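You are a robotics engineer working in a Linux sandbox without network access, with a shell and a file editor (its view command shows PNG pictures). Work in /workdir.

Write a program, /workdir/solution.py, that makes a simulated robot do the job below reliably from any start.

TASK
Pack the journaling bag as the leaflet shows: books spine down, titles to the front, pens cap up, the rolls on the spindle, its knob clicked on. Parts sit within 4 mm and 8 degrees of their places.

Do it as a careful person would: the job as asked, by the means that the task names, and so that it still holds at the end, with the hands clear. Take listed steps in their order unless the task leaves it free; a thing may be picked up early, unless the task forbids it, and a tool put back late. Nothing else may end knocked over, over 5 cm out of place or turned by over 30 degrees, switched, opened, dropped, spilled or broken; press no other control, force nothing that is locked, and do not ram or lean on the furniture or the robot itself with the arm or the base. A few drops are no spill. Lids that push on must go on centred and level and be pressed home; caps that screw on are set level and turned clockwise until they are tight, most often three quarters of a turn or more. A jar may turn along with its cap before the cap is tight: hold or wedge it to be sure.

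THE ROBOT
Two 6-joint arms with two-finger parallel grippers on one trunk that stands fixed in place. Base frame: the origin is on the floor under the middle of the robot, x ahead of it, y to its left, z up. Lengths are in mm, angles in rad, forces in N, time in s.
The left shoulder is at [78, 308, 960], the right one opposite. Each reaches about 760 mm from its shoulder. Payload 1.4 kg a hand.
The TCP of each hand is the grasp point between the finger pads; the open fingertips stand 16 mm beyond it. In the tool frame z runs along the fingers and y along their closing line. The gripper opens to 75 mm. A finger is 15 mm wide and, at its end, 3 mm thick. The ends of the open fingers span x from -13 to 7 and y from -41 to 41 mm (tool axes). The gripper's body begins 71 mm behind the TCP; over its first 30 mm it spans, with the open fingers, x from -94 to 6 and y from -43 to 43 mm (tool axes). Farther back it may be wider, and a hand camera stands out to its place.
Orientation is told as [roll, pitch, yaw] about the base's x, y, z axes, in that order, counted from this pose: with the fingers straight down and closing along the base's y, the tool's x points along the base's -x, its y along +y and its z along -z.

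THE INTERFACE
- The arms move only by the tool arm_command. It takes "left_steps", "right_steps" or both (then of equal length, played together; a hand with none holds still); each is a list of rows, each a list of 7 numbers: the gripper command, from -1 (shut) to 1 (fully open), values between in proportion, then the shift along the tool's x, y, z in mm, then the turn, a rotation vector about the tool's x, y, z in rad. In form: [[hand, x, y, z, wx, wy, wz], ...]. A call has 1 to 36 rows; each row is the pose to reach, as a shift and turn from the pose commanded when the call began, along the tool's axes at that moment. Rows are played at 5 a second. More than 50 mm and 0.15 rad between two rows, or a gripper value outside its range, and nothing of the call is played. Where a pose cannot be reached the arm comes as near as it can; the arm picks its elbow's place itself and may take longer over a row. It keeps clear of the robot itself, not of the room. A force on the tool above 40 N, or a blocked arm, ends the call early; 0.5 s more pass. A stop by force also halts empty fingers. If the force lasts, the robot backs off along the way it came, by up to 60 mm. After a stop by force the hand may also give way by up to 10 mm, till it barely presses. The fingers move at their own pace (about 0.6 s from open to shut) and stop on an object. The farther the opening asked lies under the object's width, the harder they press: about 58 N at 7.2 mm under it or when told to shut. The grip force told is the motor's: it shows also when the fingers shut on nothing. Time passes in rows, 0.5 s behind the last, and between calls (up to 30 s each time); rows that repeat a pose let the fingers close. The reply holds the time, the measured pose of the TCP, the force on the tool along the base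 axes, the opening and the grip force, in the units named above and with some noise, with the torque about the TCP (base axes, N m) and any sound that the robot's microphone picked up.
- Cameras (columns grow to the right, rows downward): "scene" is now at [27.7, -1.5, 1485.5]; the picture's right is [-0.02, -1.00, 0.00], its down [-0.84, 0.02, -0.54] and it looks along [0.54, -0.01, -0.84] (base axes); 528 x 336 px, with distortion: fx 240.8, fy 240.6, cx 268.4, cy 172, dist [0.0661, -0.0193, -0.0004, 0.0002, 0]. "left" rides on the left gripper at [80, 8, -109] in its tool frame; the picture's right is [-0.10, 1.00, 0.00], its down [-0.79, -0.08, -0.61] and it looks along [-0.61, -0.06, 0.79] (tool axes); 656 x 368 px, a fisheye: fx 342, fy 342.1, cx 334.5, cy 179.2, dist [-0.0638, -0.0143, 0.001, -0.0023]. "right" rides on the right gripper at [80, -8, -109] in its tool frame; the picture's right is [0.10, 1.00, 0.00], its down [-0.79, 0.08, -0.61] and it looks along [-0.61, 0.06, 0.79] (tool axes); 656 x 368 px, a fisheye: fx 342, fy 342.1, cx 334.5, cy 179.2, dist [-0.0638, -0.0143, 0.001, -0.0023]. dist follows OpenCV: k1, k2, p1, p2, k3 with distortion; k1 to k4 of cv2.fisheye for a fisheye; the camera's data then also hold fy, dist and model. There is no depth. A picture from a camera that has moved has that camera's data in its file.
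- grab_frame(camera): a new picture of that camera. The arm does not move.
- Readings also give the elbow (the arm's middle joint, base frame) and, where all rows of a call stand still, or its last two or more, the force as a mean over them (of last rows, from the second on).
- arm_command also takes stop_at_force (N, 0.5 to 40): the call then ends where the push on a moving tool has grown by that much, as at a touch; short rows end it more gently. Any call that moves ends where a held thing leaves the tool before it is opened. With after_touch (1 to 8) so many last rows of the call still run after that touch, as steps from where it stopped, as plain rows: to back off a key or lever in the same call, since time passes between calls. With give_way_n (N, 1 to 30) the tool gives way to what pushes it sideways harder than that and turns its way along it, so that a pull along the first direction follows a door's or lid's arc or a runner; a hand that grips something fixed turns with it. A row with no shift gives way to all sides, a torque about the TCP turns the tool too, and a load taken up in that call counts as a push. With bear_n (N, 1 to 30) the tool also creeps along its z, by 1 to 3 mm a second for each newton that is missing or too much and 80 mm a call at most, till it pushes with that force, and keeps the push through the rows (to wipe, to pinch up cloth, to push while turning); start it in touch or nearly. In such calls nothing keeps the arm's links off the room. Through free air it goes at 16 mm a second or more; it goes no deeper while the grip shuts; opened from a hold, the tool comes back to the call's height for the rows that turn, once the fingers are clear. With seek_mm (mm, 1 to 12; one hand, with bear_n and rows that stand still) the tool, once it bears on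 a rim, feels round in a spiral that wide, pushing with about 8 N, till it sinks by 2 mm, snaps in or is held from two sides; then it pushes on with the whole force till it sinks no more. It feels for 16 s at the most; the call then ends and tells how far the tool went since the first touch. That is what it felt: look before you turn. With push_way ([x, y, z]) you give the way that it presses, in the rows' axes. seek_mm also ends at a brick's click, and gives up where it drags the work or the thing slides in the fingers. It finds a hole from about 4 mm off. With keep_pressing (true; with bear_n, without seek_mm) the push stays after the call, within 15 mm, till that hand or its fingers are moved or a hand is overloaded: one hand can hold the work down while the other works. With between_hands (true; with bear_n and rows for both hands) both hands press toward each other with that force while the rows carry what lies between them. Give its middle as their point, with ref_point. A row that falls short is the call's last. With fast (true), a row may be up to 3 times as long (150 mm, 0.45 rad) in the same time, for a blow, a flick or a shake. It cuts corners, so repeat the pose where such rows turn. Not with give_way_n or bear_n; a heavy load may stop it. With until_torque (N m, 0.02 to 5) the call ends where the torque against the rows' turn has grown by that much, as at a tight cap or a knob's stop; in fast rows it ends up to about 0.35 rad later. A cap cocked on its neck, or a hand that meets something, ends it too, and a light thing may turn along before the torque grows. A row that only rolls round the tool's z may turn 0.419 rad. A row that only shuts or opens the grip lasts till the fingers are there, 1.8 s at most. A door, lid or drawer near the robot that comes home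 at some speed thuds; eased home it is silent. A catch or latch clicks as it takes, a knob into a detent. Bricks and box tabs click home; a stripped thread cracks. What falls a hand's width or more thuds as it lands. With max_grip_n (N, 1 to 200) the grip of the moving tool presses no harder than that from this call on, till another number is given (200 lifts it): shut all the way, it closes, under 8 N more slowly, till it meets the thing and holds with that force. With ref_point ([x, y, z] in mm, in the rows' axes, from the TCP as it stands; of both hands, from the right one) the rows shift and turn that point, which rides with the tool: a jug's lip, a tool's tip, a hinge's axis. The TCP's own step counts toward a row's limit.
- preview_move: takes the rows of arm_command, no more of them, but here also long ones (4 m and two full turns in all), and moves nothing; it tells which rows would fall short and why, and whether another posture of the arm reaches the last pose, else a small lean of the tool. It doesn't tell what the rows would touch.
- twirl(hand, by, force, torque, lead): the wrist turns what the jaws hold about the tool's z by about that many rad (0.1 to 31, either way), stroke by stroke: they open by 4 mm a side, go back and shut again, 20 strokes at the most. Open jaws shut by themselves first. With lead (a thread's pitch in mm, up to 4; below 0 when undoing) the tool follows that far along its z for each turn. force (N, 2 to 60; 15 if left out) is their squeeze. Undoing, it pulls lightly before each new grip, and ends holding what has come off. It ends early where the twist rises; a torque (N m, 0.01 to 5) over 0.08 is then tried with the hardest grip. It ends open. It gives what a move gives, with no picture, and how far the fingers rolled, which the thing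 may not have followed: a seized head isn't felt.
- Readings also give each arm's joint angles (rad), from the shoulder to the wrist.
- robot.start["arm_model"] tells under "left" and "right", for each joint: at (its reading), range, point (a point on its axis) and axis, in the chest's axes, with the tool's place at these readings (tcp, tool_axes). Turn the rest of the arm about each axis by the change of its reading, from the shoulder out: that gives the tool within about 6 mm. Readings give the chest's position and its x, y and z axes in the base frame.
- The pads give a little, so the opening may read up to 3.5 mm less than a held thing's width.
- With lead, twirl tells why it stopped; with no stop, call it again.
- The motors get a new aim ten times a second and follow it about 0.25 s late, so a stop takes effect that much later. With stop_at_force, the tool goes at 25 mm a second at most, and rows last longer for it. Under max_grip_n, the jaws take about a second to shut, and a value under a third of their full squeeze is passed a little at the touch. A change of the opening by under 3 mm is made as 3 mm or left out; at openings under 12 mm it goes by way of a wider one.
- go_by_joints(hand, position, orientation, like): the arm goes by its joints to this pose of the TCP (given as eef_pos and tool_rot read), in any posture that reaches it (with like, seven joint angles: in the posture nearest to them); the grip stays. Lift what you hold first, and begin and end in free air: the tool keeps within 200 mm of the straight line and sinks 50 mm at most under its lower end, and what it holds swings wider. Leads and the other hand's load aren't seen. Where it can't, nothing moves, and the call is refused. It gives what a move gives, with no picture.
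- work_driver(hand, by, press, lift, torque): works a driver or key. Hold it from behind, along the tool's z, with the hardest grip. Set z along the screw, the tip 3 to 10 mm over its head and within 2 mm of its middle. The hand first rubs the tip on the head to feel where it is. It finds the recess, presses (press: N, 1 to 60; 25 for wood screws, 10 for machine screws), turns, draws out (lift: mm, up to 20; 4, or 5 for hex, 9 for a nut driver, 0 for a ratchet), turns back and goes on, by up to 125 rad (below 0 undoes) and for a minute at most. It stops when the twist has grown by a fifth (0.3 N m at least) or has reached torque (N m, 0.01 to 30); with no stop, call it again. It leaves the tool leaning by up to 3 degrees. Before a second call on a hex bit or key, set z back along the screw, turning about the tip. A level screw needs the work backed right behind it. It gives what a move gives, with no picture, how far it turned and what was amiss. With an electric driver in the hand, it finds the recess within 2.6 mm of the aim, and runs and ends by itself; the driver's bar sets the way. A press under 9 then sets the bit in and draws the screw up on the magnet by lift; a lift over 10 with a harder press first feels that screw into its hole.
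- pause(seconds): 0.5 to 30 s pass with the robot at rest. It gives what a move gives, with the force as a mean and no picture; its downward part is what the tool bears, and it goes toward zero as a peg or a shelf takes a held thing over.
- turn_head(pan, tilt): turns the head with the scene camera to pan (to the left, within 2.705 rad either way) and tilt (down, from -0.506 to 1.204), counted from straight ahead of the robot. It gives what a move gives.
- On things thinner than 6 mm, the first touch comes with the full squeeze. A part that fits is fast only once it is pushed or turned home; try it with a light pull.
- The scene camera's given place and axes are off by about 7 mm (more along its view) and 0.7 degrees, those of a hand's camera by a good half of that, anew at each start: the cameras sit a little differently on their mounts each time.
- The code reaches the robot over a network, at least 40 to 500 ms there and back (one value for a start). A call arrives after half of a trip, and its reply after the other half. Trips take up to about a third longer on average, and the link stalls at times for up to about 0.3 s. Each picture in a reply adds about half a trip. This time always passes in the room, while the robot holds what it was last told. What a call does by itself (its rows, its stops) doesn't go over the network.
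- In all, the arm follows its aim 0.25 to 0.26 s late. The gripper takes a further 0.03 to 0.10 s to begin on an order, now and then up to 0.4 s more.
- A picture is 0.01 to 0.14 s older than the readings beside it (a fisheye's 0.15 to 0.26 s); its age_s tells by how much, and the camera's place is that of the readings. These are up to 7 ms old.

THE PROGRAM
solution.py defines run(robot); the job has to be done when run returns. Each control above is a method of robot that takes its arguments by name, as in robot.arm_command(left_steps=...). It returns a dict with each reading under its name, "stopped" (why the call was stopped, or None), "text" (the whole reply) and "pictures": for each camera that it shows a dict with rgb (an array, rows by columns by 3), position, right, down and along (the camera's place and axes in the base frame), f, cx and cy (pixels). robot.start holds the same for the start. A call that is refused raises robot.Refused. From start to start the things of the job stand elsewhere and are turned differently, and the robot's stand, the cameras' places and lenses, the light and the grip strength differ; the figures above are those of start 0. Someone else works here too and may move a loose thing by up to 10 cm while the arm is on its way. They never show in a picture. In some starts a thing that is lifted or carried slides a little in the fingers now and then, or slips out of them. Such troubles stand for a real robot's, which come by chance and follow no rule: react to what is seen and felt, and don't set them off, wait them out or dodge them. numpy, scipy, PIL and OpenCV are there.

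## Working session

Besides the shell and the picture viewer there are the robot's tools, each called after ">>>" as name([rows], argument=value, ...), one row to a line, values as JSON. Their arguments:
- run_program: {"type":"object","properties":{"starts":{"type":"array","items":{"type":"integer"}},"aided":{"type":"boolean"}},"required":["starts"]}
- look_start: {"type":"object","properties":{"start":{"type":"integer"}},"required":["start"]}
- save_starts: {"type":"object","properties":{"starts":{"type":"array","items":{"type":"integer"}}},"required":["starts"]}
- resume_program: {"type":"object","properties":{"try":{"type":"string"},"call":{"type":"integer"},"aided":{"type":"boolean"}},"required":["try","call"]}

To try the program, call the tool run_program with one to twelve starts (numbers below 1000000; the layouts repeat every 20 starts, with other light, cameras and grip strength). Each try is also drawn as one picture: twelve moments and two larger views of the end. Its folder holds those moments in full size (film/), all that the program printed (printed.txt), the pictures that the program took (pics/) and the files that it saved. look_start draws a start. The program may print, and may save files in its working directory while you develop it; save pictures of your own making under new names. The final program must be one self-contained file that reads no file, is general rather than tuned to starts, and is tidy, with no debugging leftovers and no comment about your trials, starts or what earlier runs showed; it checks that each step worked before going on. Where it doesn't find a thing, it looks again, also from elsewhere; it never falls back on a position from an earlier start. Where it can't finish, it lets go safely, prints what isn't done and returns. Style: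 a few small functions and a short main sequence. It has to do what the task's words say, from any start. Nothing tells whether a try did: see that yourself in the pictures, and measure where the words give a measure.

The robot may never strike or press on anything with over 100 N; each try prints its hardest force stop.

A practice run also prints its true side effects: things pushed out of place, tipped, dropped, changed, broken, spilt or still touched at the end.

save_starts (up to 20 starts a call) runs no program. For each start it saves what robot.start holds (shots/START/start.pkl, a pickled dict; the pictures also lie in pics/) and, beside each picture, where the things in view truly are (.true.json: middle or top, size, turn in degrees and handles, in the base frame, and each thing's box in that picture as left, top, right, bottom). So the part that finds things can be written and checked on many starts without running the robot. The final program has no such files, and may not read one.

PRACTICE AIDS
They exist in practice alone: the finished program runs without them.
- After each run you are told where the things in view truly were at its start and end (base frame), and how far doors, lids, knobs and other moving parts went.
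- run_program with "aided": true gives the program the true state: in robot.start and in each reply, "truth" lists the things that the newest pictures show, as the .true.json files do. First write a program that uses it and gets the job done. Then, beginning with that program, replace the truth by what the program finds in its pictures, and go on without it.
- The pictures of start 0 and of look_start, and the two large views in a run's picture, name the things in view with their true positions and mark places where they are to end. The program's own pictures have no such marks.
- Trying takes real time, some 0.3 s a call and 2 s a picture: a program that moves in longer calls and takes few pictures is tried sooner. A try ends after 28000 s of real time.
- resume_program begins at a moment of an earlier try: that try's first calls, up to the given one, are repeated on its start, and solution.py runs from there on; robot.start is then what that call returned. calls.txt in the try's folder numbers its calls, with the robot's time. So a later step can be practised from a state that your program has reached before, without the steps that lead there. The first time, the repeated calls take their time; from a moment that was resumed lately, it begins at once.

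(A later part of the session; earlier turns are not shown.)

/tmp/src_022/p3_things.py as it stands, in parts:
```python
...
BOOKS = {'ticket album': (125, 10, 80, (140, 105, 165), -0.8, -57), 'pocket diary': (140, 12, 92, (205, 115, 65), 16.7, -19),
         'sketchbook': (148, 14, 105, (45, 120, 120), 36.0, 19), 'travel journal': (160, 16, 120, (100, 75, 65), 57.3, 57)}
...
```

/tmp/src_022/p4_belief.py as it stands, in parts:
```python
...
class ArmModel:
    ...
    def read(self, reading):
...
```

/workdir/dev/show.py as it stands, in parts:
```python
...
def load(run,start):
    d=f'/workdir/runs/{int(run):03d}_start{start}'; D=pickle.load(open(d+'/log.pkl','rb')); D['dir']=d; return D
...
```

```bash
cd /workdir; cat dev/n.sh; dev/n.sh 22 72 72 135 200; echo; dev/n.sh 22 73 130 262 170
```

```text
#!/bin/bash
# n.sh run start from to : notes between two calls
awk -v a=$3 -v b=$4 '{n=substr($1,2)+0} n>=a && n<=b' /workdir/runs/$(printf %03d $1)_start$2/notes.txt | sed 's/  */ /g; s/\[ /[/g; s/ \]/]/g' | cut -c1-${5:-150}
[73] look l bag:0.42>0.46/574/1.8 rack:0.48/727/1.0 pocket:0.45/990/3.9
[75] look l bag:0.48/202/0.9 rack:0.48/822/0.5 pocket:0.42>0.49/1081/6.0
[78] look l bag:0.55/608/0.6 rack:0.58/789/0.8 pocket:0.45/1174/5.9
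[78] taken 11.4 [1.2 0.1 -1.6 -0. 2.4 0.2]
[78] insertion cost 1.3 gap 10
[80] look l bag:0.60/2003/1.8 pocket:0.45/1187/2.0 peg st:0.52/165/1.8 ink pa:0.59/87/0.3
[83] look l bag:0.53/2439/1.8 pocket:0.44/1162/1.1 peg st:0.55/95/0.4
[83] hover [1.7 -1.7] [-0.8 5.6] xyz [-0. 0.4 9.] deg [-5.2 -0.5 0.1] F [-1.7 1.3 -2.1]
[84] push [1.7 -1.7 -2. 1. 0. 0. -3.] xyz [1.8 -0.3 -7.2] deg [-5.4 -0.9 -0.1] F [1.5 -2.1 3.1]
[85] push [0. 0. -2. 1. -1.9 1.9 -3.] xyz [-9.1 2.2 -8.8] deg [-5.3 1.3 -0.2] F [-0.4 -2.4 2.]
[86] push [0. 0. -9. 0. 0. 0. -4.] xyz [-7.7 0.9 -9.6] deg [0.1 1.2 -0.] F [1.7 -1.7 5.8]
[86] ENTER pocket diary True
[87] slide -30 [-0.5 4.6 -12.5] [1.4 -2.7 8.4]
[88] slide -42 [-0.9 -0.7 -19.5] [-0.8 -2.6 8.5]
[89] slide -50 [-0.7 -7. -28.5] [-1.2 -4.4 9.1]
[89] SINK pocket diary True xyz [7.8 3.1 -28.4] deg [2.3 -0.4 -0.5] F [-1.2 -4.4 9.1]
[92] look l bag:0.60/2508/0.5 pocket:0.23>0.31/1397/5.4
[92] MISHAP the pocket diary is not where it was
[93] slide 80 [-1. 1.6 78.8] [1.1 -1.1 -0.2]
[95] look l bag:0.45/2038/1.7 rack:0.40>0.46/269/1.1 block:0.59/262/1.0 pocket:0.19/1191/3.5 leafle:0.37>0.40/107/1.9 teal r:0.46/260/1.2 ink pa:0.61/117/0.1
[97] look l bag:0.38/1931/1.2 rack:0.61/275/0.8 block:0.48/75/0.1 pocket:0.13>0.32/710/15.7 teal r:0.35>0.41/70/1.6 knob:0.58/65/1.4 ink pa:0.60/155/0.2
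[99] look l bag:0.55/2372/1.5 rack:0.43/606/0.9 pocket:0.19>0.28/738/14.8
[101] look l bag:0.53/1285/1.2 rack:0.46/1116/0.5 teal r:0.39/270/1.7 cream :0.66/114/0.8 black :0.49/168/0.7
[103] look l bag:0.46/2822/1.8 rack:0.55/904/0.5 block:0.54/490/0.5 leafle:0.41>0.52/277/4.0 cream :0.63/83/0.4 black :0.45>0.49/153/2.7 correc:0.50/151/0.6 peg st:0.58/193/0.9 ink pa:0.63/97/0.2
[105] look l bag:0.54/3606/0.8 rack:0.55/482/0.4 block:0.59/585/0.7 leafle:0.81/185/0.5 teal r:0.40/225/1.1 cream :0.55/63/0.2 peg st:0.52/60/0.2 ink pa:0.56/197/0.6
[105] appraise 3 84 0.25 [277.6 63.2]
[107] look l bag:0.44/2327/1.5 block:0.59/370/0.2 leafle:0.60/199/0.9 correc:0.51/199/0.5 peg st:0.55/256/0.2
[109] look l bag:0.44>0.48/715/1.4 rack:0.67/1279/0.6 block:0.54/167/0.3 leafle:0.57/174/0.7 cream :0.59/307/0.4 knob:0.42/67/1.1 correc:0.45/102/3.4 peg st:0.48/128/0.2
[111] look l bag:0.42/2417/1.3 block:0.52/318/0.2 leafle:0.64/243/0.7 correc:0.49/191/0.2 peg st:0.51/247/0.2 ink pa:0.55/70/0.4
[111] MISSING pocket diary [375.3 65.7] -91.0
[113] look l bag:0.42/2439/1.6 block:0.55/202/0.2 pocket:0.17/856/4.3 leafle:0.70/77/0.8 correc:0.48/161/0.2 peg st:0.48/198/0.2 ink pa:0.54/72/0.1
[115] look l bag:0.56/2200/0.5 rack:0.35/1286/0.7 pocket:0.20>0.22/1288/14.6 teal r:0.54/72/0.5 ink pa:0.61/150/0.6
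[117] look l bag:0.41/1550/1.6 rack:0.60/141/0.3 block:0.47/72/0.2 pocket:0.12>0.39/890/13.8 knob:0.57/69/0.4 ink pa:0.60/147/0.2
[117] PLAN pocket diary left 4.7 w12 [0. 0. 91.] [-0. -0. -1.] bag [-45. 16.7]
[119] look l bag:0.50/2745/0.3 pocket:0.24/535/1.3
[121] look l bag:0.46/3003/1.0 pocket:0.21>0.31/487/1.4
[122] MISHAP the grip on the pocket diary has failed
[124] slide 80 [-0.2 1. 81.4] [0.7 -0.6 -0.7]
[126] look l bag:0.41/3052/1.8 block:0.45/219/0.4 pocket:0.13>0.41/721/0.1 correc:0.47/186/0.4 peg st:0.51/236/0.3
[126] PLAN pocket diary left 4.4 w12 [-0. 0. 91.] [0. -0. -1.] bag [-45. 16.7]
[128] look l bag:0.50/2746/1.1 pocket:0.31/542/4.3
[130] look l bag:0.47/2993/1.3 pocket:0.15>0.23/753/2.5
[131] MISHAP the grip on the pocket diary has failed
[133] slide 80 [-0.8 0.8 80.9] [-1. 0.1 -1.1]
[135] look l bag:0.43/2489/4.3 pocket:0.22>0.27/158/6.8 peg st:0.17>0.23/70/6.5

[130] look l bag:0.57/302/1.1 rack:0.63/770/0.2 pocket:0.45/976/1.8
[133] look l bag:0.57/272/0.6 rack:0.62/667/0.3 pocket:0.49/902/4.2
[133] taken 11.4 [1.4 -0. 0.2 0. 0.7 0.1]
[133] insertion cost 1.5 gap 16
[135] look l bag:0.63/1718/0.3 block:0.57/145/0.0 pocket:0.48/884/3.0 leafle:0.72/84/0.5 correc:0.42>0.49/96/1.6 peg st:0.57/202/0.8
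[137] look l bag:0.63/2174/0.7 block:0.60/211/0.4 pocket:0.49/921/2.6 correc:0.53/89/0.3 peg st:0.56/225/0.7
[137] hover [-1.3 1.3] [0.5 -3.6] xyz [-1.7 -0.3 6.2] deg [3.3 0.4 0.1] F [3.1 -2. -0.9]
[138] push [-1.3 1.3 -2. 1. 0. 0. -3.] xyz [-2.7 -0.7 -5.2] deg [3.2 0.9 0.1] F [-1.3 1.3 1.9]
[139] push [0. 0. -2. 1. 1.9 -1.9 -3.] xyz [-0.1 -3.2 -5.4] deg [3.1 0.8 -0.1] F [1.5 1. 3.3]
[140] push [0. 0. -9. 0. 0. 0. -4.] xyz [-0.7 -1.4 -6.5] deg [0.4 1.1 -0.] F [-0.2 -1.2 6.5]
[140] ENTER pocket diary True
[141] slide -24 [-2.5 0.4 -5.1] [-1.1 -1.2 3.2]
[142] slide -36 [-2.3 -0.3 -6.5] [-0.6 -2.6 8.5]
[143] slide -44 [-1.3 -4. -12.5] [-0.5 -2.4 9.4]
[143] SINK pocket diary False xyz [6.1 2.2 -12.4] deg [1.8 -1.2 0.3] F [-0.5 -2.4 9.4]
[144] slide 12 [-2. -3.5 11.5] [-1.6 2.1 -1.9]
[146] look l bag:0.66/2049/0.5 block:0.59/215/0.3 pocket:0.45/883/12.5 correc:0.46>0.52/87/0.8 peg st:0.56/220/0.6
[146] hover [-1.3 1.3] [0.5 -3.6] xyz [-15.4 1.5 11.4] deg [3.3 7.3 0.7] F [1.7 -1.3 -0.2]
[147] push [-1.3 1.3 -2. 1. 0. 0. -3.] xyz [-1.8 -1. -4.] deg [3.5 1. -0.3] F [-0.2 -0.9 2.5]
[148] push [0. 0. -2. 1. 1.9 -1.9 -3.] xyz [4.3 -2.3 -8.4] deg [3. 0. -0.1] F [-0.8 0.3 0.7]
[149] push [0. 0. -9. 0. 0. 0. -4.] xyz [-0.2 -0.6 -19.7] deg [-0.1 1. -0.1] F [0.4 -1.5 0.8]
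[149] ENTER pocket diary True
[150] slide -24 [-0.4 -0.2 -25.2] [0.6 -1.4 -1.1]
[150] SINK pocket diary True xyz [0.2 -0.3 -25.2] deg [0. 0.1 -0.1] F [0.6 -1.4 -1.1]
[153] look l bag:0.59/2056/1.1 block:0.56/241/0.1 pocket:0.42/672/0.9 leafle:0.49/69/0.5 correc:0.51/79/0.2 peg st:0.53/206/0.6
[153] PACKED pocket diary [-0.6 0.1 -0.1] [0.4 -0.]
[153] ===== sketchbook
[153] PLAN sketchbook left 3.6 w14 [-2.1 -0. 103.7] [0.3 -0. -1.] bag [-45. 36.]
[155] look l bag:0.53/762/1.1 rack:0.60/788/0.8 sketch:0.39/844/2.3 peg st:0.42>0.57/72/1.4
[157] look l bag:0.59/364/1.0 rack:0.61/1115/0.3 sketch:0.47/1138/0.8
[160] look l bag:0.33>0.39/143/1.8 rack:0.61/830/0.9 sketch:0.43/1051/1.9 peg st:0.51/124/0.7
[160] taken 13.6 [2.3 0. -0.7 0. 0.9 0.1]
[160] insertion cost 1.6 gap 10
[162] look l bag:0.58/1415/0.7 block:0.55/137/0.1 sketch:0.45/1032/1.8 correc:0.49/89/0.2 peg st:0.57/189/0.5
[165] look l bag:0.58/1774/1.0 block:0.55/206/0.6 sketch:0.47/1059/0.9 correc:0.48/67/0.1 peg st:0.58/197/0.4
[165] hover [1.3 1.3] [-0.5 -3.6] xyz [-1.2 0.8 5.2] deg [2.9 -0.9 0.2] F [2.7 -2. -0.6]
[166] push [1.3 1.3 -2. 1. 0. 0. -3.] xyz [-0.1 -1.5 -5.] deg [3.2 0. 0.] F [-0.1 0.1 1.]
[167] push [0. 0. -2. 1. -1.9 -1.9 -3.] xyz [-8.7 -4.6 -7.] deg [3.1 1.5 0.3] F [0.7 0.2 1.3]
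[168] push [0. 0. -9. 0. 0. 0. -4.] xyz [-6.2 -1.9 -7.4] deg [0.4 1.6 0.1] F [-3.1 2.2 1.9]
[168] ENTER sketchbook True
[169] slide -30 [-2.3 5.2 -6.3] [0.8 -2.9 4.3]
[170] slide -42 [-1.7 4.7 -7.9] [0.3 -1.4 8.8]
[171] slide -50 [-1.8 0.4 -13.1] [0.6 -2.6 8.7]
[171] SINK sketchbook False xyz [-0.1 2.7 -13.] deg [2.5 -0. 0.4] F [0.6 -2.6 8.7]
[172] slide 12 [-4.3 -2.2 13.7] [3.6 -3.6 -0.4]
[176] look l bag:0.60/1786/1.5 block:0.57/209/0.5 sketch:0.44/900/9.4 correc:0.55/72/0.0 peg st:0.54/197/0.5
[176] hover [-1.3 1.3] [0.5 -3.6] xyz [-8.1 2.6 9.7] deg [3.7 5. 0.2] F [-0.2 -1.1 -1.4]
[177] push [-1.3 1.3 -2. 1. 0. 0. -3.] xyz [-5.9 -4.3 -0.8] deg [3. 1.6 0.1] F [-2. 2.1 2.1]
[178] push [0. 0. -2. 1. 1.9 -1.9 -3.] xyz [2.6 -8.5 -2.7] deg [2.1 -0.1 0.2] F [2.9 0.7 5.3]
[179] push [0. 0. -9. 0. 0. 0. -4.] xyz [0.4 -6. -3.6] deg [-0.7 0.2 -0.] F [-0.1 0.3 6.]
[179] ENTER sketchbook False
[180] slide 12 [-1.8 2.2 14.4] [-2.1 1.8 -2.2]
[183] look l bag:0.57/1754/1.1 block:0.59/218/0.2 sketch:0.44/907/0.5 correc:0.56/64/0.1 peg st:0.55/197/0.5
[183] hover [-1.3 1.3] [0.5 -3.6] xyz [-6.2 0.8 7.6] deg [3.4 1. 0.3] F [3.7 -1.7 -1.5]
[184] push [-1.3 1.3 -2. 1. 0. 0. -3.] xyz [-3.7 -0. -7.3] deg [3.3 1.2 -0.1] F [-1.7 2.1 0.2]
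[185] push [0. 0. -2. 1. 1.9 -1.9 -3.] xyz [-1.2 -2. -7.1] deg [3.2 0.9 0.] F [3.9 -0.8 3.6]
[186] push [0. 0. -9. 0. 0. 0. -4.] xyz [-1.8 -0.2 -8.2] deg [0.5 1.3 0.] F [0.5 -2.9 6.4]
[186] ENTER sketchbook True
[187] slide -30 [-2.1 1.5 -6.6] [1.7 -2.1 6.4]
[188] slide -42 [-2.2 0.6 -8.3] [0.4 -1.5 8.]
[189] slide -50 [-1.9 -5. -15.7] [-0.5 -3.1 7.6]
[189] SINK sketchbook False xyz [8. 3.1 -15.4] deg [2.3 -1.5 0.4] F [-0.5 -3.1 7.6]
[190] slide 12 [-2.4 -4.8 15.] [-2.9 1.9 -2.3]
[192] look l bag:0.61/1617/1.5 block:0.60/169/0.3 sketch:0.35>0.40/887/14.7 correc:0.52/64/0.1 peg st:0.60/193/0.4
[192] hover [1.3 1.3] [-0.5 -3.6] xyz [-8.9 5. 13.4] deg [4.4 6.6 0.1] F [2.2 -2.5 -1.7]
[193] push [1.3 1.3 -2. 1. 0. 0. -3.] xyz [-6. -0.4 -5.8] deg [3.5 1.1 0.2] F [2.6 -1.8 5.1]
[194] push [0. 0. -2. 1. -1.9 -1.9 -3.] xyz [-8.9 -3.4 -6.6] deg [3.2 1.4 0.4] F [-0.3 -1.6 1.3]
[195] push [0. 0. -9. 0. 0. 0. -4.] xyz [-6.7 -0.8 -7.1] deg [0.3 1.6 0.3] F [-1.2 -1.4 5.4]
[195] ENTER sketchbook True
[196] slide -30 [-1.9 4.5 -6.] [0. -0.7 4.7]
[197] slide -42 [-0.7 1.8 -10.6] [-2.5 -0.3 7.8]
[198] slide -50 [-2.8 -7.3 -20.9] [-2.7 0.1 7.6]
[198] SINK sketchbook False xyz [10.4 1.5 -20.7] deg [1.8 -1.5 0.4] F [-2.7 0.1 7.6]
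[199] slide 12 [-5. -2.3 17.2] [-3.2 3.3 -2.8]
[202] look l bag:0.56/1688/0.7 block:0.51/167/0.1 sketch:0.19>0.41/658/25.1 peg st:0.66/168/0.5
[202] hover [1.3 -1.3] [-0.5 3.6] xyz [-28.4 1.2 16.1] deg [-3.1 13.3 -0.4] F [-3.1 1.5 -1.9]
[204] push [1.3 -1.3 -2. 1. 0. 0. -3.] xyz [-5.8 2.8 10.2] deg [-2.3 0.5 1.1] F [-3. 0.3 6.2]
[205] push [0. 0. -2. 1. -1.9 1.9 -3.] xyz [-8. 6. 9.9] deg [-2.1 0.7 1.3] F [-2.1 -1.9 9.2]
[206] push [0. 0. -9. 0. 0. 0. -4.] xyz [-4.2 4.8 9.8] deg [1.1 -0.3 1.] F [-0.8 2.9 10.7]
[206] ENTER sketchbook False
[207] slide 24.806230479827377 [-1.1 2. 34.1] [-2. 1.8 -2.]
[210] look l bag:0.53/1086/1.2 block:0.55/204/0.1 sketch:0.15>0.47/305/22.6 peg st:0.66/131/0.3
[210] hover [2.1 -2.1] [-1.1 8.] xyz [-20.2 0.8 13.5] deg [-7. 13.4 -1.3] F [0.9 -0.8 0.9]
[212] push [2.1 -2.1 -2. 1. 0. 0. -3.] xyz [3.5 2.4 13.8] deg [-6.7 -1.8 0.2] F [-1.5 -0.3 8.]
[213] push [0. 0. -2. 1. -1.9 1.9 -3.] xyz [2.5 5.9 11.3] deg [-6.6 -1.6 0.4] F [-1.5 -2.9 7.4]
[214] push [0. 0. -9. 0. 0. 0. -4.] xyz [5. 5. 7.5] deg [1.4 -1.2 -0.1] F [0. 0.5 8.7]
[214] ENTER sketchbook False
[215] slide 22.468740470914668 [-4.9 -1.3 24.2] [-1.1 0.4 -1.9]
[215] MISHAP the sketchbook does not go in
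[216] slide 80 [-1.9 1.2 77.5] [-2.8 0.6 -2.7]
[221] look r bag:0.55/2487/2.1 rack:0.68/744/0.9 block:0.52/299/0.4 teal r:0.46/98/1.4 cream :0.61/154/0.1 black :0.54/131/1.3
[221] insertion cost 78.6 gap 16
[221] insertion cost 1.2 gap 10
[224] look l bag:0.45>0.49/384/2.9 rack:0.45>0.56/76/1.7 sketch:0.48/402/16.0 peg st:0.38>0.46/140/2.3
[227] look l bag:0.50/247/0.5 rack:0.69/177/0.9 sketch:0.44>0.49/403/5.6 correc:0.44/62/1.4 peg st:0.35>0.42/140/1.1
[227] hover [-2.1 2.1] [1.1 -8.] xyz [-4. 0.2 11.4] deg [7.9 1. -0.3] F [0.9 0.7 -1.6]
[228] push [-2.1 2.1 -2. 1. 0. 0. -3.] xyz [-2.8 -0.2 -1.9] deg [7.5 1.1 0.4] F [0.1 -1.9 3.7]
[229] push [0. 0. -2. 1. 1.9 -1.9 -3.] xyz [3.9 -5.9 -9.5] deg [6.7 0.7 -0.1] F [2. 1.4 0.1]
[230] push [0. 0. -9. 0. 0. 0. -4.] xyz [-0.7 -4.7 -18.1] deg [-0.8 0.9 -0.5] F [1. -0.9 0.2]
[230] ENTER sketchbook True
[231] slide -12 [-1.4 -0.7 -14.2] [-0.2 0.6 -3.1]
[231] SINK sketchbook True xyz [0.5 -2.4 -14.2] deg [-0.6 0.1 0.1] F [-0.2 0.6 -3.1]
[234] look l bag:0.41>0.45/602/1.9 rack:0.00/0/0.0 sketch:0.32>0.40/289/3.2 leafle:0.58/97/1.9 peg st:0.42>0.48/132/1.2
[234] PLAN sketchbook left 3.2 w14 [-3.1 -0. 103.4] [0.4 -0. -0.9] bag [-45. 36.]
[236] look l bag:0.50/727/0.7 rack:0.07>0.57/719/4.9 sketch:0.17>0.38/976/0.8 peg st:0.57/132/0.3
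[238] look l bag:0.54/394/0.5 rack:0.66/911/0.2 sketch:0.42/1243/1.6
[241] look l bag:0.38>0.46/291/1.8 rack:0.62/707/0.2 sketch:0.41/966/2.3 peg st:0.54/148/0.2
[241] taken 13.6 [1.3 0. -0. 0. 0.8 -0.]
[241] insertion cost 1.5 gap 16
[243] look l bag:0.58/1277/1.5 block:0.53/175/0.3 sketch:0.44/961/0.5 leafle:0.80/73/0.0 correc:0.51/79/0.3 peg st:0.63/163/0.6 ink pa:0.65/92/3.5
[246] look l bag:0.58/1690/0.4 block:0.52/161/0.3 sketch:0.41/965/1.0 peg st:0.60/193/0.4
[246] hover [1.3 1.3] [-0.5 -3.6] xyz [-0.4 2.1 10.8] deg [3.9 -0.6 0.1] F [2.8 -2. -1.1]
[247] push [1.3 1.3 -2. 1. 0. 0. -3.] xyz [-2.3 -0.6 -4.9] deg [3.3 0.1 0.4] F [1.3 -0.1 3.2]
[248] push [0. 0. -2. 1. -1.9 -1.9 -3.] xyz [-5.7 -3. -5.6] deg [3.1 0.6 0.4] F [4.4 -2.1 4.1]
[249] push [0. 0. -9. 0. 0. 0. -4.] xyz [-2.5 -0.6 -7.1] deg [0.3 0.9 0.1] F [1.2 -1.1 5.9]
[249] ENTER sketchbook True
[250] slide -24 [-1.6 2.2 -5.5] [0.3 -0.5 4.1]
[251] slide -36 [-1.3 0.4 -7.8] [1.4 -2.6 7.5]
[252] slide -44 [-0.4 -1.7 -11.] [0. -1.5 7.7]
[252] SINK sketchbook False xyz [4.1 3.5 -10.8] deg [2. -1.3 0.7] F [0. -1.5 7.7]
[253] slide 12 [-0.1 -2. 12.7] [-2.4 1.4 -2.]
[255] look l bag:0.58/1713/0.8 block:0.57/156/0.3 sketch:0.39/882/9.3 correc:0.55/64/0.2 peg st:0.56/193/0.2
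[255] hover [1.3 1.3] [-0.5 -3.6] xyz [-8.9 -0. 8.8] deg [3.4 4.5 0.5] F [3.9 -2.3 0.]
[256] push [1.3 1.3 -2. 1. 0. 0. -3.] xyz [0.8 0.1 -5.1] deg [3.6 -0.1 -0.1] F [1.4 -2.1 3.4]
[257] push [0. 0. -2. 1. -1.9 -1.9 -3.] xyz [-1.5 -2.3 -5.8] deg [3.3 0.2 0.] F [3.1 -3.9 3.8]
[258] push [0. 0. -9. 0. 0. 0. -4.] xyz [1.4 -0. -12.7] deg [0.2 0.2 -0.] F [-1.4 -0.7 -0.5]
[258] ENTER sketchbook True
[259] slide -24 [-0.4 -1.9 -23.9] [2.8 -2.5 -1.3]
[259] SINK sketchbook True xyz [1.9 0.6 -23.9] deg [0.4 0.1 -0.2] F [2.8 -2.5 -1.3]
[262] look l bag:0.60/1671/1.2 block:0.57/282/0.1 sketch:0.39/624/1.8 leafle:0.51/97/0.3 peg st:0.61/182/0.4
[262] PACKED sketchbook [-0.2 0.2 -0.2] [0.6 -0.]
[262] ===== travel journal
[262] PLAN travel journal left 3.1 w16 [-4. 0. 112.9] [0.5 -0. -0.9] bag [-45. 57.3]
```

```bash
cd /workdir; cat dev/show.py; tail -60 runs/022_start75/notes.txt | head -22 | cut -c1-200
```

```text
# show.py run start cols scale call.. [-n] [-c name width]: pictures of a logged run with the fitted outlines
from lib import *
SH={'leaflet':leaflet_shape(),'bag':bag_shape(),'rack':rack_shape(),'block':block_shape()}|part_shapes()
def load(run,start):
    d=f'/workdir/runs/{int(run):03d}_start{start}'; D=pickle.load(open(d+'/log.pkl','rb')); D['dir']=d; return D
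def picture(D,call):
    (cam,p),=D['log'][call-1][2]['pictures'].items(); p=dict(p)
    files=sorted([f for f in glob.glob(D['dir']+'/pics/*.png') if '/000_' not in f],key=lambda f:int(f.split('/')[-1].split('_')[0]))
    f=files[sum(e is not None and e[0]=='grab_frame' for e in D['log'][:call])-1+(D['log'][0] is None)]; assert cam in f.split('/')[-1]
    p['rgb']=cv2.imread(f)[...,::-1].copy(); return p
def shot(D,call): return [s for s in D['shots'] if s['call']==call][-1]
def view_of(D,call):
    s=shot(D,call); return View(picture(D,call),s['camera'],[(gripper_shape(a,round(w,1)),p) for a,w,p in s['arms']]),{n:(SH[n],p) for n,p in s['poses'].items()}
def outlines(D,call,names=None):
    v,sc=view_of(D,call)
    return v,[Outline(v,*sc[n],[x for k,x in sc.items() if k!=n],2000) for n in names or shot(D,call)['fits'] if n in sc]
def draw(D,c,scale,bare=False,crop=None,gain=1.3):
    try: v,o=outlines(D,c)
    except IndexError: p=picture(D,c); v,o=View(p,given_pose(p),[]),[]
    if crop:
        n=[k for k in SH if k.startswith(crop[0])][0]; at=v.project(apply(inverse(v.pose)@shot(D,c)['poses'][n],[SH[n].centre]))[0]
        im=np.ascontiguousarray(overlay(v,[] if bare else o,scale,(at,crop[1]),gain))
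    else:
        im=overlay(v,[] if bare else o,max(scale,1),gain=gain); im=cv2.resize(np.ascontiguousarray(im),(int(656*scale),int(368*scale)),interpolation=cv2.INTER_AREA)
    cv2.putText(im,str(c),(4,16),0,.55,(0,255,255),1); return im
if __name__=='__main__':
    a=sys.argv[1:]; crop=None
    if '-c' in a: i=a.index('-c'); crop=(a[i+1],int(a[i+2])); a=a[:i]+a[i+3:]
    bare='-n' in a; a=[x for x in a if x!='-n']; D=load(a[0],a[1])
    tile([draw(D,c,float(a[3]),bare,crop) for c in list(map(int,a[4:])) or [s['call'] for s in D['shots']]],int(a[2]))
[342]   look r bag:0.50/799/0.5 block:0.58/565/0.5 ruler:0.45/291/1.5
[342] taken 2.6 [ 0.5  0.1  1.   0.   0.6 -0. ]
[342] insertion cost 0.1 gap 0
[344]   look r bag:0.51/945/1.4 rack:0.60/1177/1.0 block:0.58/229/0.4 ruler:0.53/307/0.5
[346]   look r bag:0.54/1020/0.9 rack:0.58/1139/0.5 block:0.63/288/0.2 ruler:0.53/251/13.0
[346]    hover [-2.1 -2.1] [6.3 8. ] xyz [-0.3 -1.9  6.2] deg [-7.6  6.   0.4] F [1.8 2.1 0.2]
[347]    push [-2.1 -2.1 -2.   1.   0.   0.  -3. ] xyz [-0.3  0.1 -9.6] deg [-7.7  5.6 -0.1] F [-0.1 -0.2  0.7]
[348]    push [ 0.   0.  -2.   1.   1.9  1.9 -3. ] xyz [  2.4   2.6 -13.6] deg [-7.4  5.2 -0.3] F [2.2 3.7 1.5]
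[349]    push [ 0.  0. -9.  0.  0.  0. -4.] xyz [  0.4   0.9 -28.2] deg [ 0.  -1.3 -0.3] F [ 0.9 -0.1 -0.7]
[349] ENTER ruler True
[350]    slide -50 [ -0.1   0.6 -46.3] [1.9 2.3 1.3]
[350] SINK ruler True xyz [ -0.3  -1.5 -46.3] deg [-0.5  0.1 -0.3] F [1.9 2.3 1.3]
[353]   look r bag:0.52/1052/2.0 rack:0.58/1244/0.6 block:0.62/270/0.2 ruler:0.49/209/0.7
[353] PACKED ruler [-0.  -0.8 -0. ] [-2.6  0.9]
[353] ===== red pen
[353] PLAN red pen left 3.8 w13 [ -4.5  -4.5 104.9] [ 0.6  0.6 -0.6] bag [-110.   -27.9]
[356]   look l block:0.61/105/0.5 red pe:0.66/275/0.4 leafle:0.49/675/10.5
[358]   look l block:0.67/597/2.1 red pe:0.48/439/0.5 leafle:0.37>0.45/534/12.9
[361]   look l block:0.67/736/0.8 red pe:0.46/449/0.7 leafle:0.37>0.46/512/13.4
[364]   look l block:0.69/134/1.4 red pe:0.46>0.50/333/5.8 leafle:0.40>0.47/752/11.1
[364] taken 11.5 [-0.5  0.  -1.9  0.2 -0.2  0. ]
[364] insertion cost 0.0 gap 0
```

```bash
cd /workdir/dev; cat > s73.py <<'EOF'
from show import *
import re
np.set_printoptions(precision=1,linewidth=220)
for run in sys.argv[1:]:
  for d in sorted(glob.glob(f'/workdir/runs/{int(run):03d}_*')):
    D=pickle.load(open(d+'/log.pkl','rb')); notes=open(d+'/notes.txt').read().split('\n')
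    res=[l for l in notes if 'ENTER' in l or 'SINK' in l]
    sinks={}
    for a,b in zip(res,res[1:]+['']):
        if 'ENTER' in a: sinks[len(sinks)]=('True' in a, 'SINK' in b and 'True' in b)
    k=0
    for e in D.get('entries',[]):
        if 'ok' not in e: continue
        s=sinks.get(k); k+=1
        if e['name'] in BOOKS and e['carrier']=='bag':
            st=np.array(e['steps']); good=s[1] and (len(st)<4 or True)
            print(d[-2:],e['call'],e['name'][:3],'OK ' if good else 'BAD',np.degrees(e['lean']),e['landing'],'|',' '.join(f"({x[0]:.1f},{x[1]:.1f},{x[2]:.1f};{np.degrees(x[4]):.1f};{x[8]:.0f})" for x in st),e['P'][2:5])
EOF
python s73.py 22
```

```text
70 62 tic OK  [-1.3 -8. ] [2.1 2.1] | (3.2,-1.2,3.9;-1.2;-1) (2.4,-0.7,-4.0;-1.7;2) (-3.0,-1.7,-10.5;-1.1;2) (0.4,-2.0,-23.0;-1.0;0) (3.0, np.float64(2.7), np.float64(1.0))
70 83 poc OK  [0.5 3.6] [-1.3 -1.3] | (-1.8,-2.2,7.6;0.0;-2) (-0.5,-1.5,-11.1;0.1;0) (4.4,1.6,-18.0;-0.6;1) (2.3,-1.0,-21.8;0.1;0) (3.0, np.float64(2.7), np.float64(1.0))
70 104 ske OK  [ 0.5 -3.6] [-1.3  1.3] | (-0.7,1.9,5.9;0.7;-1) (2.4,-0.6,-12.1;-0.4;0) (5.3,-3.3,-15.4;-1.0;1) (2.8,-1.4,-24.0;-1.3;0) (3.0, np.float64(2.7), np.float64(1.0))
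70 122 tra OK  [-0.5 -3.6] [1.3 1.3] | (-0.4,0.7,10.5;0.1;-1) (4.0,-0.8,-10.9;-1.2;-2) (-0.7,-3.7,-14.7;-0.7;0) (2.6,-1.2,-24.9;-1.4;-1) (3.0, np.float64(2.7), np.float64(1.0))
71 70 tic OK  [-1.3 -8. ] [2.1 2.1] | (0.4,2.8,4.9;-1.1;0) (-1.1,-1.1,-8.5;-0.5;0) (-3.2,-3.3,-13.5;-0.3;1) (-1.8,-3.3,-21.5;0.9;1) (3.0, np.float64(2.7), np.float64(1.0))
71 88 poc OK  [ 0.5 -3.6] [-1.3  1.3] | (-0.8,1.0,6.7;0.2;-1) (0.2,-0.9,-10.3;0.6;1) (6.1,-3.2,-12.7;-0.2;2) (0.4,-1.6,-21.4;0.9;0) (3.0, np.float64(2.7), np.float64(1.0))
71 106 ske OK  [-1.1  8. ] [ 2.1 -2.1] | (4.1,-3.5,7.2;-3.5;-1) (0.6,-1.1,-10.3;-2.8;-0) (-2.3,0.2,-17.0;-2.2;-2) (-0.8,-2.0,-23.1;-0.0;-2) (3.0, np.float64(2.7), np.float64(1.0))
71 125 tra OK  [ 0.5 -3.6] [-1.3  1.3] | (-2.9,-2.0,5.7;0.6;-1) (-1.9,-1.9,-8.9;0.7;-3) (4.6,-3.8,-12.6;0.1;-0) (-1.0,-1.8,-21.4;1.1;-1) (3.0, np.float64(2.7), np.float64(1.0))
72 62 tic OK  [ 1.3 -8. ] [-2.1  2.1] | (-1.1,-0.1,6.9;0.8;-2) (-2.1,0.5,-7.4;1.5;2) (7.4,-1.5,-8.4;0.3;1) (3.2,-0.9,-18.1;0.1;-0) (3.0, np.float64(2.7), np.float64(1.0))
72 80 poc OK  [-0.8  5.6] [ 1.7 -1.7] | (-0.0,0.4,9.0;-0.5;-2) (1.8,-0.3,-7.2;-0.9;3) (-9.1,2.2,-8.8;1.3;2) (-7.7,0.9,-9.6;1.2;6) (3.0, np.float64(2.7), np.float64(1.0))
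72 261 poc OK  [-1.1  8. ] [ 2.1 -2.1] | (-6.3,-0.3,8.8;3.9;-2) (1.2,1.0,-6.2;-0.8;2) (-12.1,3.2,-7.6;1.2;2) (-10.3,1.6,-9.3;1.8;5) (3.0, np.float64(2.7), np.float64(1.0))
72 434 poc OK  [-1.1  8. ] [ 2.1 -2.1] | (2.0,-1.2,10.8;-1.3;-2) (1.3,-0.7,-3.2;-1.0;4) (-5.2,4.4,-5.0;0.1;3) (-5.0,2.3,-7.1;0.8;7) (3.0, np.float64(2.7), np.float64(1.0))
72 513 poc OK  [-1.1  8. ] [ 2.1 -2.1] | (1.3,0.3,9.8;-1.0;-3) (0.7,0.0,-9.2;-0.8;0) (-1.7,3.2,-10.2;-0.5;0) (-0.5,-0.2,-17.4;-0.2;-0) (3.0, np.float64(2.7), np.float64(1.0))
72 532 ske OK  [ 0.5 -3.6] [-1.3  1.3] | (-2.8,1.6,7.6;0.5;-1) (-1.1,-0.8,-6.2;0.5;1) (1.7,-3.8,-6.6;0.3;1) (2.4,-1.2,-17.8;0.2;-1) (3.0, np.float64(2.7), np.float64(1.0))
72 551 tra OK  [0.5 3.6] [-1.3 -1.3] | (-1.0,-2.2,9.2;0.7;-3) (-0.1,-1.2,-10.0;0.6;-1) (5.3,2.4,-11.6;-0.0;-1) (-1.3,-1.4,-18.4;0.3;-2) (3.0, np.float64(2.7), np.float64(1.0))
73 117 tic OK  [-1.3 -8. ] [2.1 2.1] | (1.1,0.7,6.0;-1.7;-1) (1.4,0.4,-8.9;-0.8;1) (-1.4,-1.8,-12.9;-0.2;1) (1.0,-2.8,-23.0;0.9;-1) (3.0, np.float64(2.7), np.float64(1.0))
73 135 poc BAD [ 0.5 -3.6] [-1.3  1.3] | (-1.7,-0.3,6.2;0.4;-1) (-2.7,-0.7,-5.2;0.9;2) (-0.1,-3.2,-5.4;0.8;3) (-0.7,-1.4,-6.5;1.1;6) (3.0, np.float64(2.7), np.float64(1.0))
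73 144 poc OK  [ 0.5 -3.6] [-1.3  1.3] | (-15.4,1.5,11.4;7.3;-0) (-1.8,-1.0,-4.0;1.0;2) (4.3,-2.3,-8.4;0.0;1) (-0.2,-0.6,-19.7;1.0;1) (3.0, np.float64(2.7), np.float64(1.0))
73 162 ske BAD [-0.5 -3.6] [1.3 1.3] | (-1.2,0.8,5.2;-0.9;-1) (-0.1,-1.5,-5.0;0.0;1) (-8.7,-4.6,-7.0;1.5;1) (-6.2,-1.9,-7.4;1.6;2) (3.0, np.float64(2.7), np.float64(1.0))
73 172 ske BAD [ 0.5 -3.6] [-1.3  1.3] | (-8.1,2.6,9.7;5.0;-1) (-5.9,-4.3,-0.8;1.6;2) (2.6,-8.5,-2.7;-0.1;5) (0.4,-6.0,-3.6;0.2;6) (3.0, np.float64(2.7), np.float64(1.0))
73 180 ske BAD [ 0.5 -3.6] [-1.3  1.3] | (-6.2,0.8,7.6;1.0;-2) (-3.7,-0.0,-7.3;1.2;0) (-1.2,-2.0,-7.1;0.9;4) (-1.8,-0.2,-8.2;1.3;6) (3.0, np.float64(2.7), np.float64(1.0))
73 190 ske BAD [-0.5 -3.6] [1.3 1.3] | (-8.9,5.0,13.4;6.6;-2) (-6.0,-0.4,-5.8;1.1;5) (-8.9,-3.4,-6.6;1.4;1) (-6.7,-0.8,-7.1;1.6;5) (3.0, np.float64(2.7), np.float64(1.0))
73 199 ske BAD [-0.5  3.6] [ 1.3 -1.3] | (-28.4,1.2,16.1;13.3;-2) (-5.8,2.8,10.2;0.5;6) (-8.0,6.0,9.9;0.7;9) (-4.2,4.8,9.8;-0.3;11) (3.0, np.float64(2.7), np.float64(1.0))
73 207 ske BAD [-1.1  8. ] [ 2.1 -2.1] | (-20.2,0.8,13.5;13.4;1) (3.5,2.4,13.8;-1.8;8) (2.5,5.9,11.3;-1.6;7) (5.0,5.0,7.5;-1.2;9) (3.0, np.float64(2.7), np.float64(1.0))
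73 243 ske BAD [-0.5 -3.6] [1.3 1.3] | (-0.4,2.1,10.8;-0.6;-1) (-2.3,-0.6,-4.9;0.1;3) (-5.7,-3.0,-5.6;0.6;4) (-2.5,-0.6,-7.1;0.9;6) (3.0, np.float64(2.7), np.float64(1.0))
73 253 ske OK  [-0.5 -3.6] [1.3 1.3] | (-8.9,-0.0,8.8;4.5;0) (0.8,0.1,-5.1;-0.1;3) (-1.5,-2.3,-5.8;0.2;4) (1.4,-0.0,-12.7;0.2;-0) (3.0, np.float64(2.7), np.float64(1.0))
73 271 tra OK  [ 0.5 -3.6] [-1.3  1.3] | (-3.0,-3.2,7.8;0.6;-2) (-2.2,-0.3,-9.8;0.9;0) (3.3,-3.0,-14.8;0.3;-4) (-1.5,-0.8,-25.8;1.2;-1) (3.0, np.float64(2.7), np.float64(1.0))
74 59 tic OK  [-1.3 -8. ] [2.1 2.1] | (1.1,1.8,4.0;-1.1;-1) (0.2,-0.2,-11.5;-0.7;1) (-1.9,-2.0,-15.8;-0.5;0) (-0.1,-3.1,-23.2;1.0;0) (3.0, np.float64(2.7), np.float64(1.0))
74 77 poc OK  [-0.5 -3.6] [1.3 1.3] | (-0.3,0.6,6.1;-0.4;-1) (-0.9,-0.6,-13.9;0.4;-1) (-4.5,-4.8,-18.6;1.0;-1) (-1.8,-3.3,-27.8;1.6;-1) (3.0, np.float64(2.7), np.float64(1.0))
74 96 ske OK  [-0.5 -3.6] [1.3 1.3] | (0.1,4.8,9.3;-0.6;-0) (-1.3,-0.5,-12.7;0.4;-0) (-3.5,-3.8,-17.4;0.9;1) (-0.7,-1.6,-23.4;1.1;-2) (3.0, np.float64(2.7), np.float64(1.0))
74 115 tra OK  [ 0.5 -3.6] [-1.3  1.3] | (-1.4,-1.1,3.9;0.4;-1) (-2.1,1.1,-13.5;0.7;-0) (1.4,-2.2,-17.0;0.6;-2) (-0.9,0.2,-21.9;1.4;-1) (3.0, np.float64(2.7), np.float64(1.0))
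75 61 tic OK  [ 1.3 -8. ] [-2.1  2.1] | (-0.7,-0.2,3.4;0.9;-1) (1.7,-1.0,-9.6;0.5;2) (4.1,-2.3,-14.3;0.2;0) (3.5,-3.0,-22.1;-1.1;-1) (3.0, np.float64(2.7), np.float64(1.0))
75 79 poc BAD [ 0.5 -3.6] [-1.3  1.3] | (0.3,2.4,8.8;0.8;-2) (2.3,-1.0,-3.8;-0.3;3) (6.7,-3.1,-4.8;-0.9;5) (3.3,-1.4,-5.2;-0.6;4) (3.0, np.float64(2.7), np.float64(1.0))
75 89 poc BAD [-0.5 -3.6] [1.3 1.3] | (11.3,2.9,6.8;-6.8;-0) (2.5,-1.0,-5.5;-1.1;5) (1.0,-2.8,-5.7;-1.0;1) (2.2,-1.5,-6.5;-1.0;4) (3.0, np.float64(2.7), np.float64(1.0))
75 98 poc OK  [1.1 8. ] [-2.1 -2.1] | (10.3,-0.0,9.1;-3.9;-2) (-1.8,-1.3,-12.6;0.9;0) (0.9,1.1,-18.9;0.3;-0) (-0.4,-1.8,-24.2;-0.1;-1) (3.0, np.float64(2.7), np.float64(1.0))
75 117 ske OK  [ 0.5 -3.6] [-1.3  1.3] | (3.1,0.3,3.9;-0.2;-1) (3.0,-0.7,-13.4;-0.6;0) (5.6,-3.1,-18.1;-1.1;2) (4.1,-1.9,-25.0;-1.4;-1) (3.0, np.float64(2.7), np.float64(1.0))
75 141 tra OK  [1. 8.] [-2.1 -2.1] | (-2.0,-0.2,6.0;6.4;-1) (0.0,-0.5,-16.8;5.0;-3) (1.9,3.0,-19.7;4.8;-0) (1.6,-0.7,-27.5;0.1;-3) (3.0, np.float64(2.7), np.float64(1.0))
76 64 tic OK  [ 1.3 -8. ] [-2.1  2.1] | (-2.7,2.8,11.5;1.0;0) (-1.6,0.6,-4.4;1.4;2) (4.0,-2.4,-11.3;0.8;0) (1.4,-1.9,-18.0;0.7;1) (3.0, np.float64(2.7), np.float64(1.0))
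76 82 poc OK  [-1.1  8. ] [ 2.1 -2.1] | (3.7,0.3,8.9;-2.2;-1) (4.1,-1.5,-10.5;-1.6;-1) (-0.8,1.1,-12.5;-0.9;-0) (0.7,-1.0,-22.0;-0.3;-1) (3.0, np.float64(2.7), np.float64(1.0))
76 100 ske OK  [-0.5 -3.6] [1.3 1.3] | (1.2,3.5,9.1;-0.8;-0) (2.6,-2.2,-10.7;-0.3;-1) (-0.5,-4.3,-14.2;0.1;-1) (1.9,-3.5,-22.7;0.1;-1) (3.0, np.float64(2.7), np.float64(1.0))
76 118 tra OK  [-0. -0.] [0. 0.] | (3.6,1.5,10.1;-0.3;-1) (1.1,-2.1,-12.9;0.3;-2) (2.1,-1.6,-20.1;0.3;-1) (3.0, np.float64(2.7), np.float64(1.0))
77 69 tic OK  [ 1.3 -8. ] [-2.1  2.1] | (-0.2,1.7,7.7;0.9;-1) (-0.3,-1.8,-8.3;1.0;1) (6.7,-2.6,-10.4;-0.1;2) (3.4,-2.0,-19.9;-0.4;0) (3.0, np.float64(2.7), np.float64(1.0))
77 87 poc OK  [ 0.5 -3.6] [-1.3  1.3] | (-2.1,-1.0,7.1;0.7;-1) (-0.2,-3.0,-8.6;0.4;-0) (11.2,-5.2,-12.3;-1.3;0) (5.0,-3.8,-19.7;-0.3;0) (3.0, np.float64(2.7), np.float64(1.0))
77 105 ske OK  [-1.1  8. ] [ 2.1 -2.1] | (3.0,-2.9,6.1;-3.6;-1) (4.1,-1.9,-3.7;-3.2;4) (0.9,0.6,-4.1;-2.9;1) (3.4,-2.1,-13.1;-0.8;-1) (3.0, np.float64(2.7), np.float64(1.0))
77 124 tra OK  [0. 0.] [-0. -0.] | (4.1,-0.3,6.8;-0.5;-3) (3.2,-3.1,-10.6;-0.0;-1) (3.8,-1.5,-23.3;-0.1;-1) (3.0, np.float64(2.7), np.float64(1.0))
78 64 tic OK  [-1.3 -8. ] [2.1 2.1] | (0.8,1.4,8.0;-1.2;-1) (-2.1,-0.0,-11.1;-0.2;-0) (-4.7,-2.2,-16.3;0.2;0) (-3.2,-3.5,-24.8;1.6;-0) (3.0, np.float64(2.7), np.float64(1.0))
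78 82 poc OK  [ 0.5 -3.6] [-1.3  1.3] | (-2.5,1.9,7.6;0.4;1) (-2.2,-0.2,-10.6;1.0;0) (3.0,-3.4,-18.2;0.6;-2) (-0.6,-1.4,-24.1;1.4;1) (3.0, np.float64(2.7), np.float64(1.0))
78 101 ske OK  [ 0.5 -3.6] [-1.3  1.3] | (-5.0,4.9,8.6;0.7;-0) (-3.1,0.2,-3.3;0.9;1) (6.4,-4.6,-13.2;0.2;-0) (1.4,-2.5,-23.7;1.0;-1) (3.0, np.float64(2.7), np.float64(1.0))
78 120 tra OK  [ 0.5 -3.6] [-1.3  1.3] | (-1.4,4.3,10.6;0.1;-2) (-2.2,-1.3,-15.5;1.4;-2) (1.8,-4.5,-21.5;1.1;-2) (-2.1,-2.4,-24.4;0.7;-2) (3.0, np.float64(2.7), np.float64(1.0))
79 62 tic OK  [-1.3 -8. ] [2.1 2.1] | (5.3,3.9,8.7;-1.8;-1) (3.0,0.4,-8.5;-1.2;1) (-0.4,-1.4,-11.9;-0.7;1) (1.7,-1.7,-19.8;0.1;-0) (3.0, np.float64(2.7), np.float64(1.0))
79 80 poc BAD [ 0.5 -3.6] [-1.3  1.3] | (0.9,1.5,7.1;0.2;-1) (-2.1,-0.0,-6.3;1.0;1) (0.1,-3.4,-6.8;1.0;1) (-0.2,-0.4,-8.1;1.4;7) (3.0, np.float64(2.7), np.float64(1.0))
79 90 poc BAD [ 0.5 -3.6] [-1.3  1.3] | (-13.1,6.3,11.6;9.6;-1) (-5.6,-0.0,-7.1;1.7;3) (-4.6,-3.3,-7.2;1.6;3) (-5.2,-0.4,-8.6;2.0;6) (3.0, np.float64(2.7), np.float64(1.0))
79 99 poc BAD [-0.5 -3.6] [1.3 1.3] | (-21.9,5.1,14.4;12.4;-0) (-4.1,4.3,9.9;1.0;8) (-5.8,1.7,9.1;0.9;9) (-1.3,2.2,9.2;0.5;9) (3.0, np.float64(2.7), np.float64(1.0))
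79 106 poc OK  [-0.8  5.6] [ 1.7 -1.7] | (-18.7,0.1,14.8;12.1;-1) (-1.4,0.6,-8.3;-0.1;5) (-3.6,2.1,-8.8;0.2;4) (-2.4,1.2,-10.7;0.3;5) (3.0, np.float64(2.7), np.float64(1.0))
79 138 poc OK  [-0.5  3.6] [ 1.3 -1.3] | (0.1,0.6,8.5;-0.2;-3) (-1.5,-2.3,-7.8;0.0;-1) (-3.5,0.6,-15.6;0.5;1) (-2.3,-3.0,-19.1;0.5;-0) (3.0, np.float64(2.7), np.float64(1.0))
79 157 ske OK  [ 0.5 -3.6] [-1.3  1.3] | (-1.9,-1.2,4.7;-0.1;-1) (-4.6,-3.4,-10.0;1.3;-1) (0.5,-6.6,-12.1;0.8;-0) (-3.6,-2.7,-19.5;1.6;-2) (3.0, np.float64(2.7), np.float64(1.0))
79 176 tra OK  [ 0.5 -3.6] [-1.3  1.3] | (-0.2,3.0,9.8;-0.3;-1) (-5.2,-2.0,-12.3;1.4;-1) (0.3,-5.2,-16.0;0.8;0) (-4.1,-2.1,-25.8;1.6;-1) (3.0, np.float64(2.7), np.float64(1.0))
```

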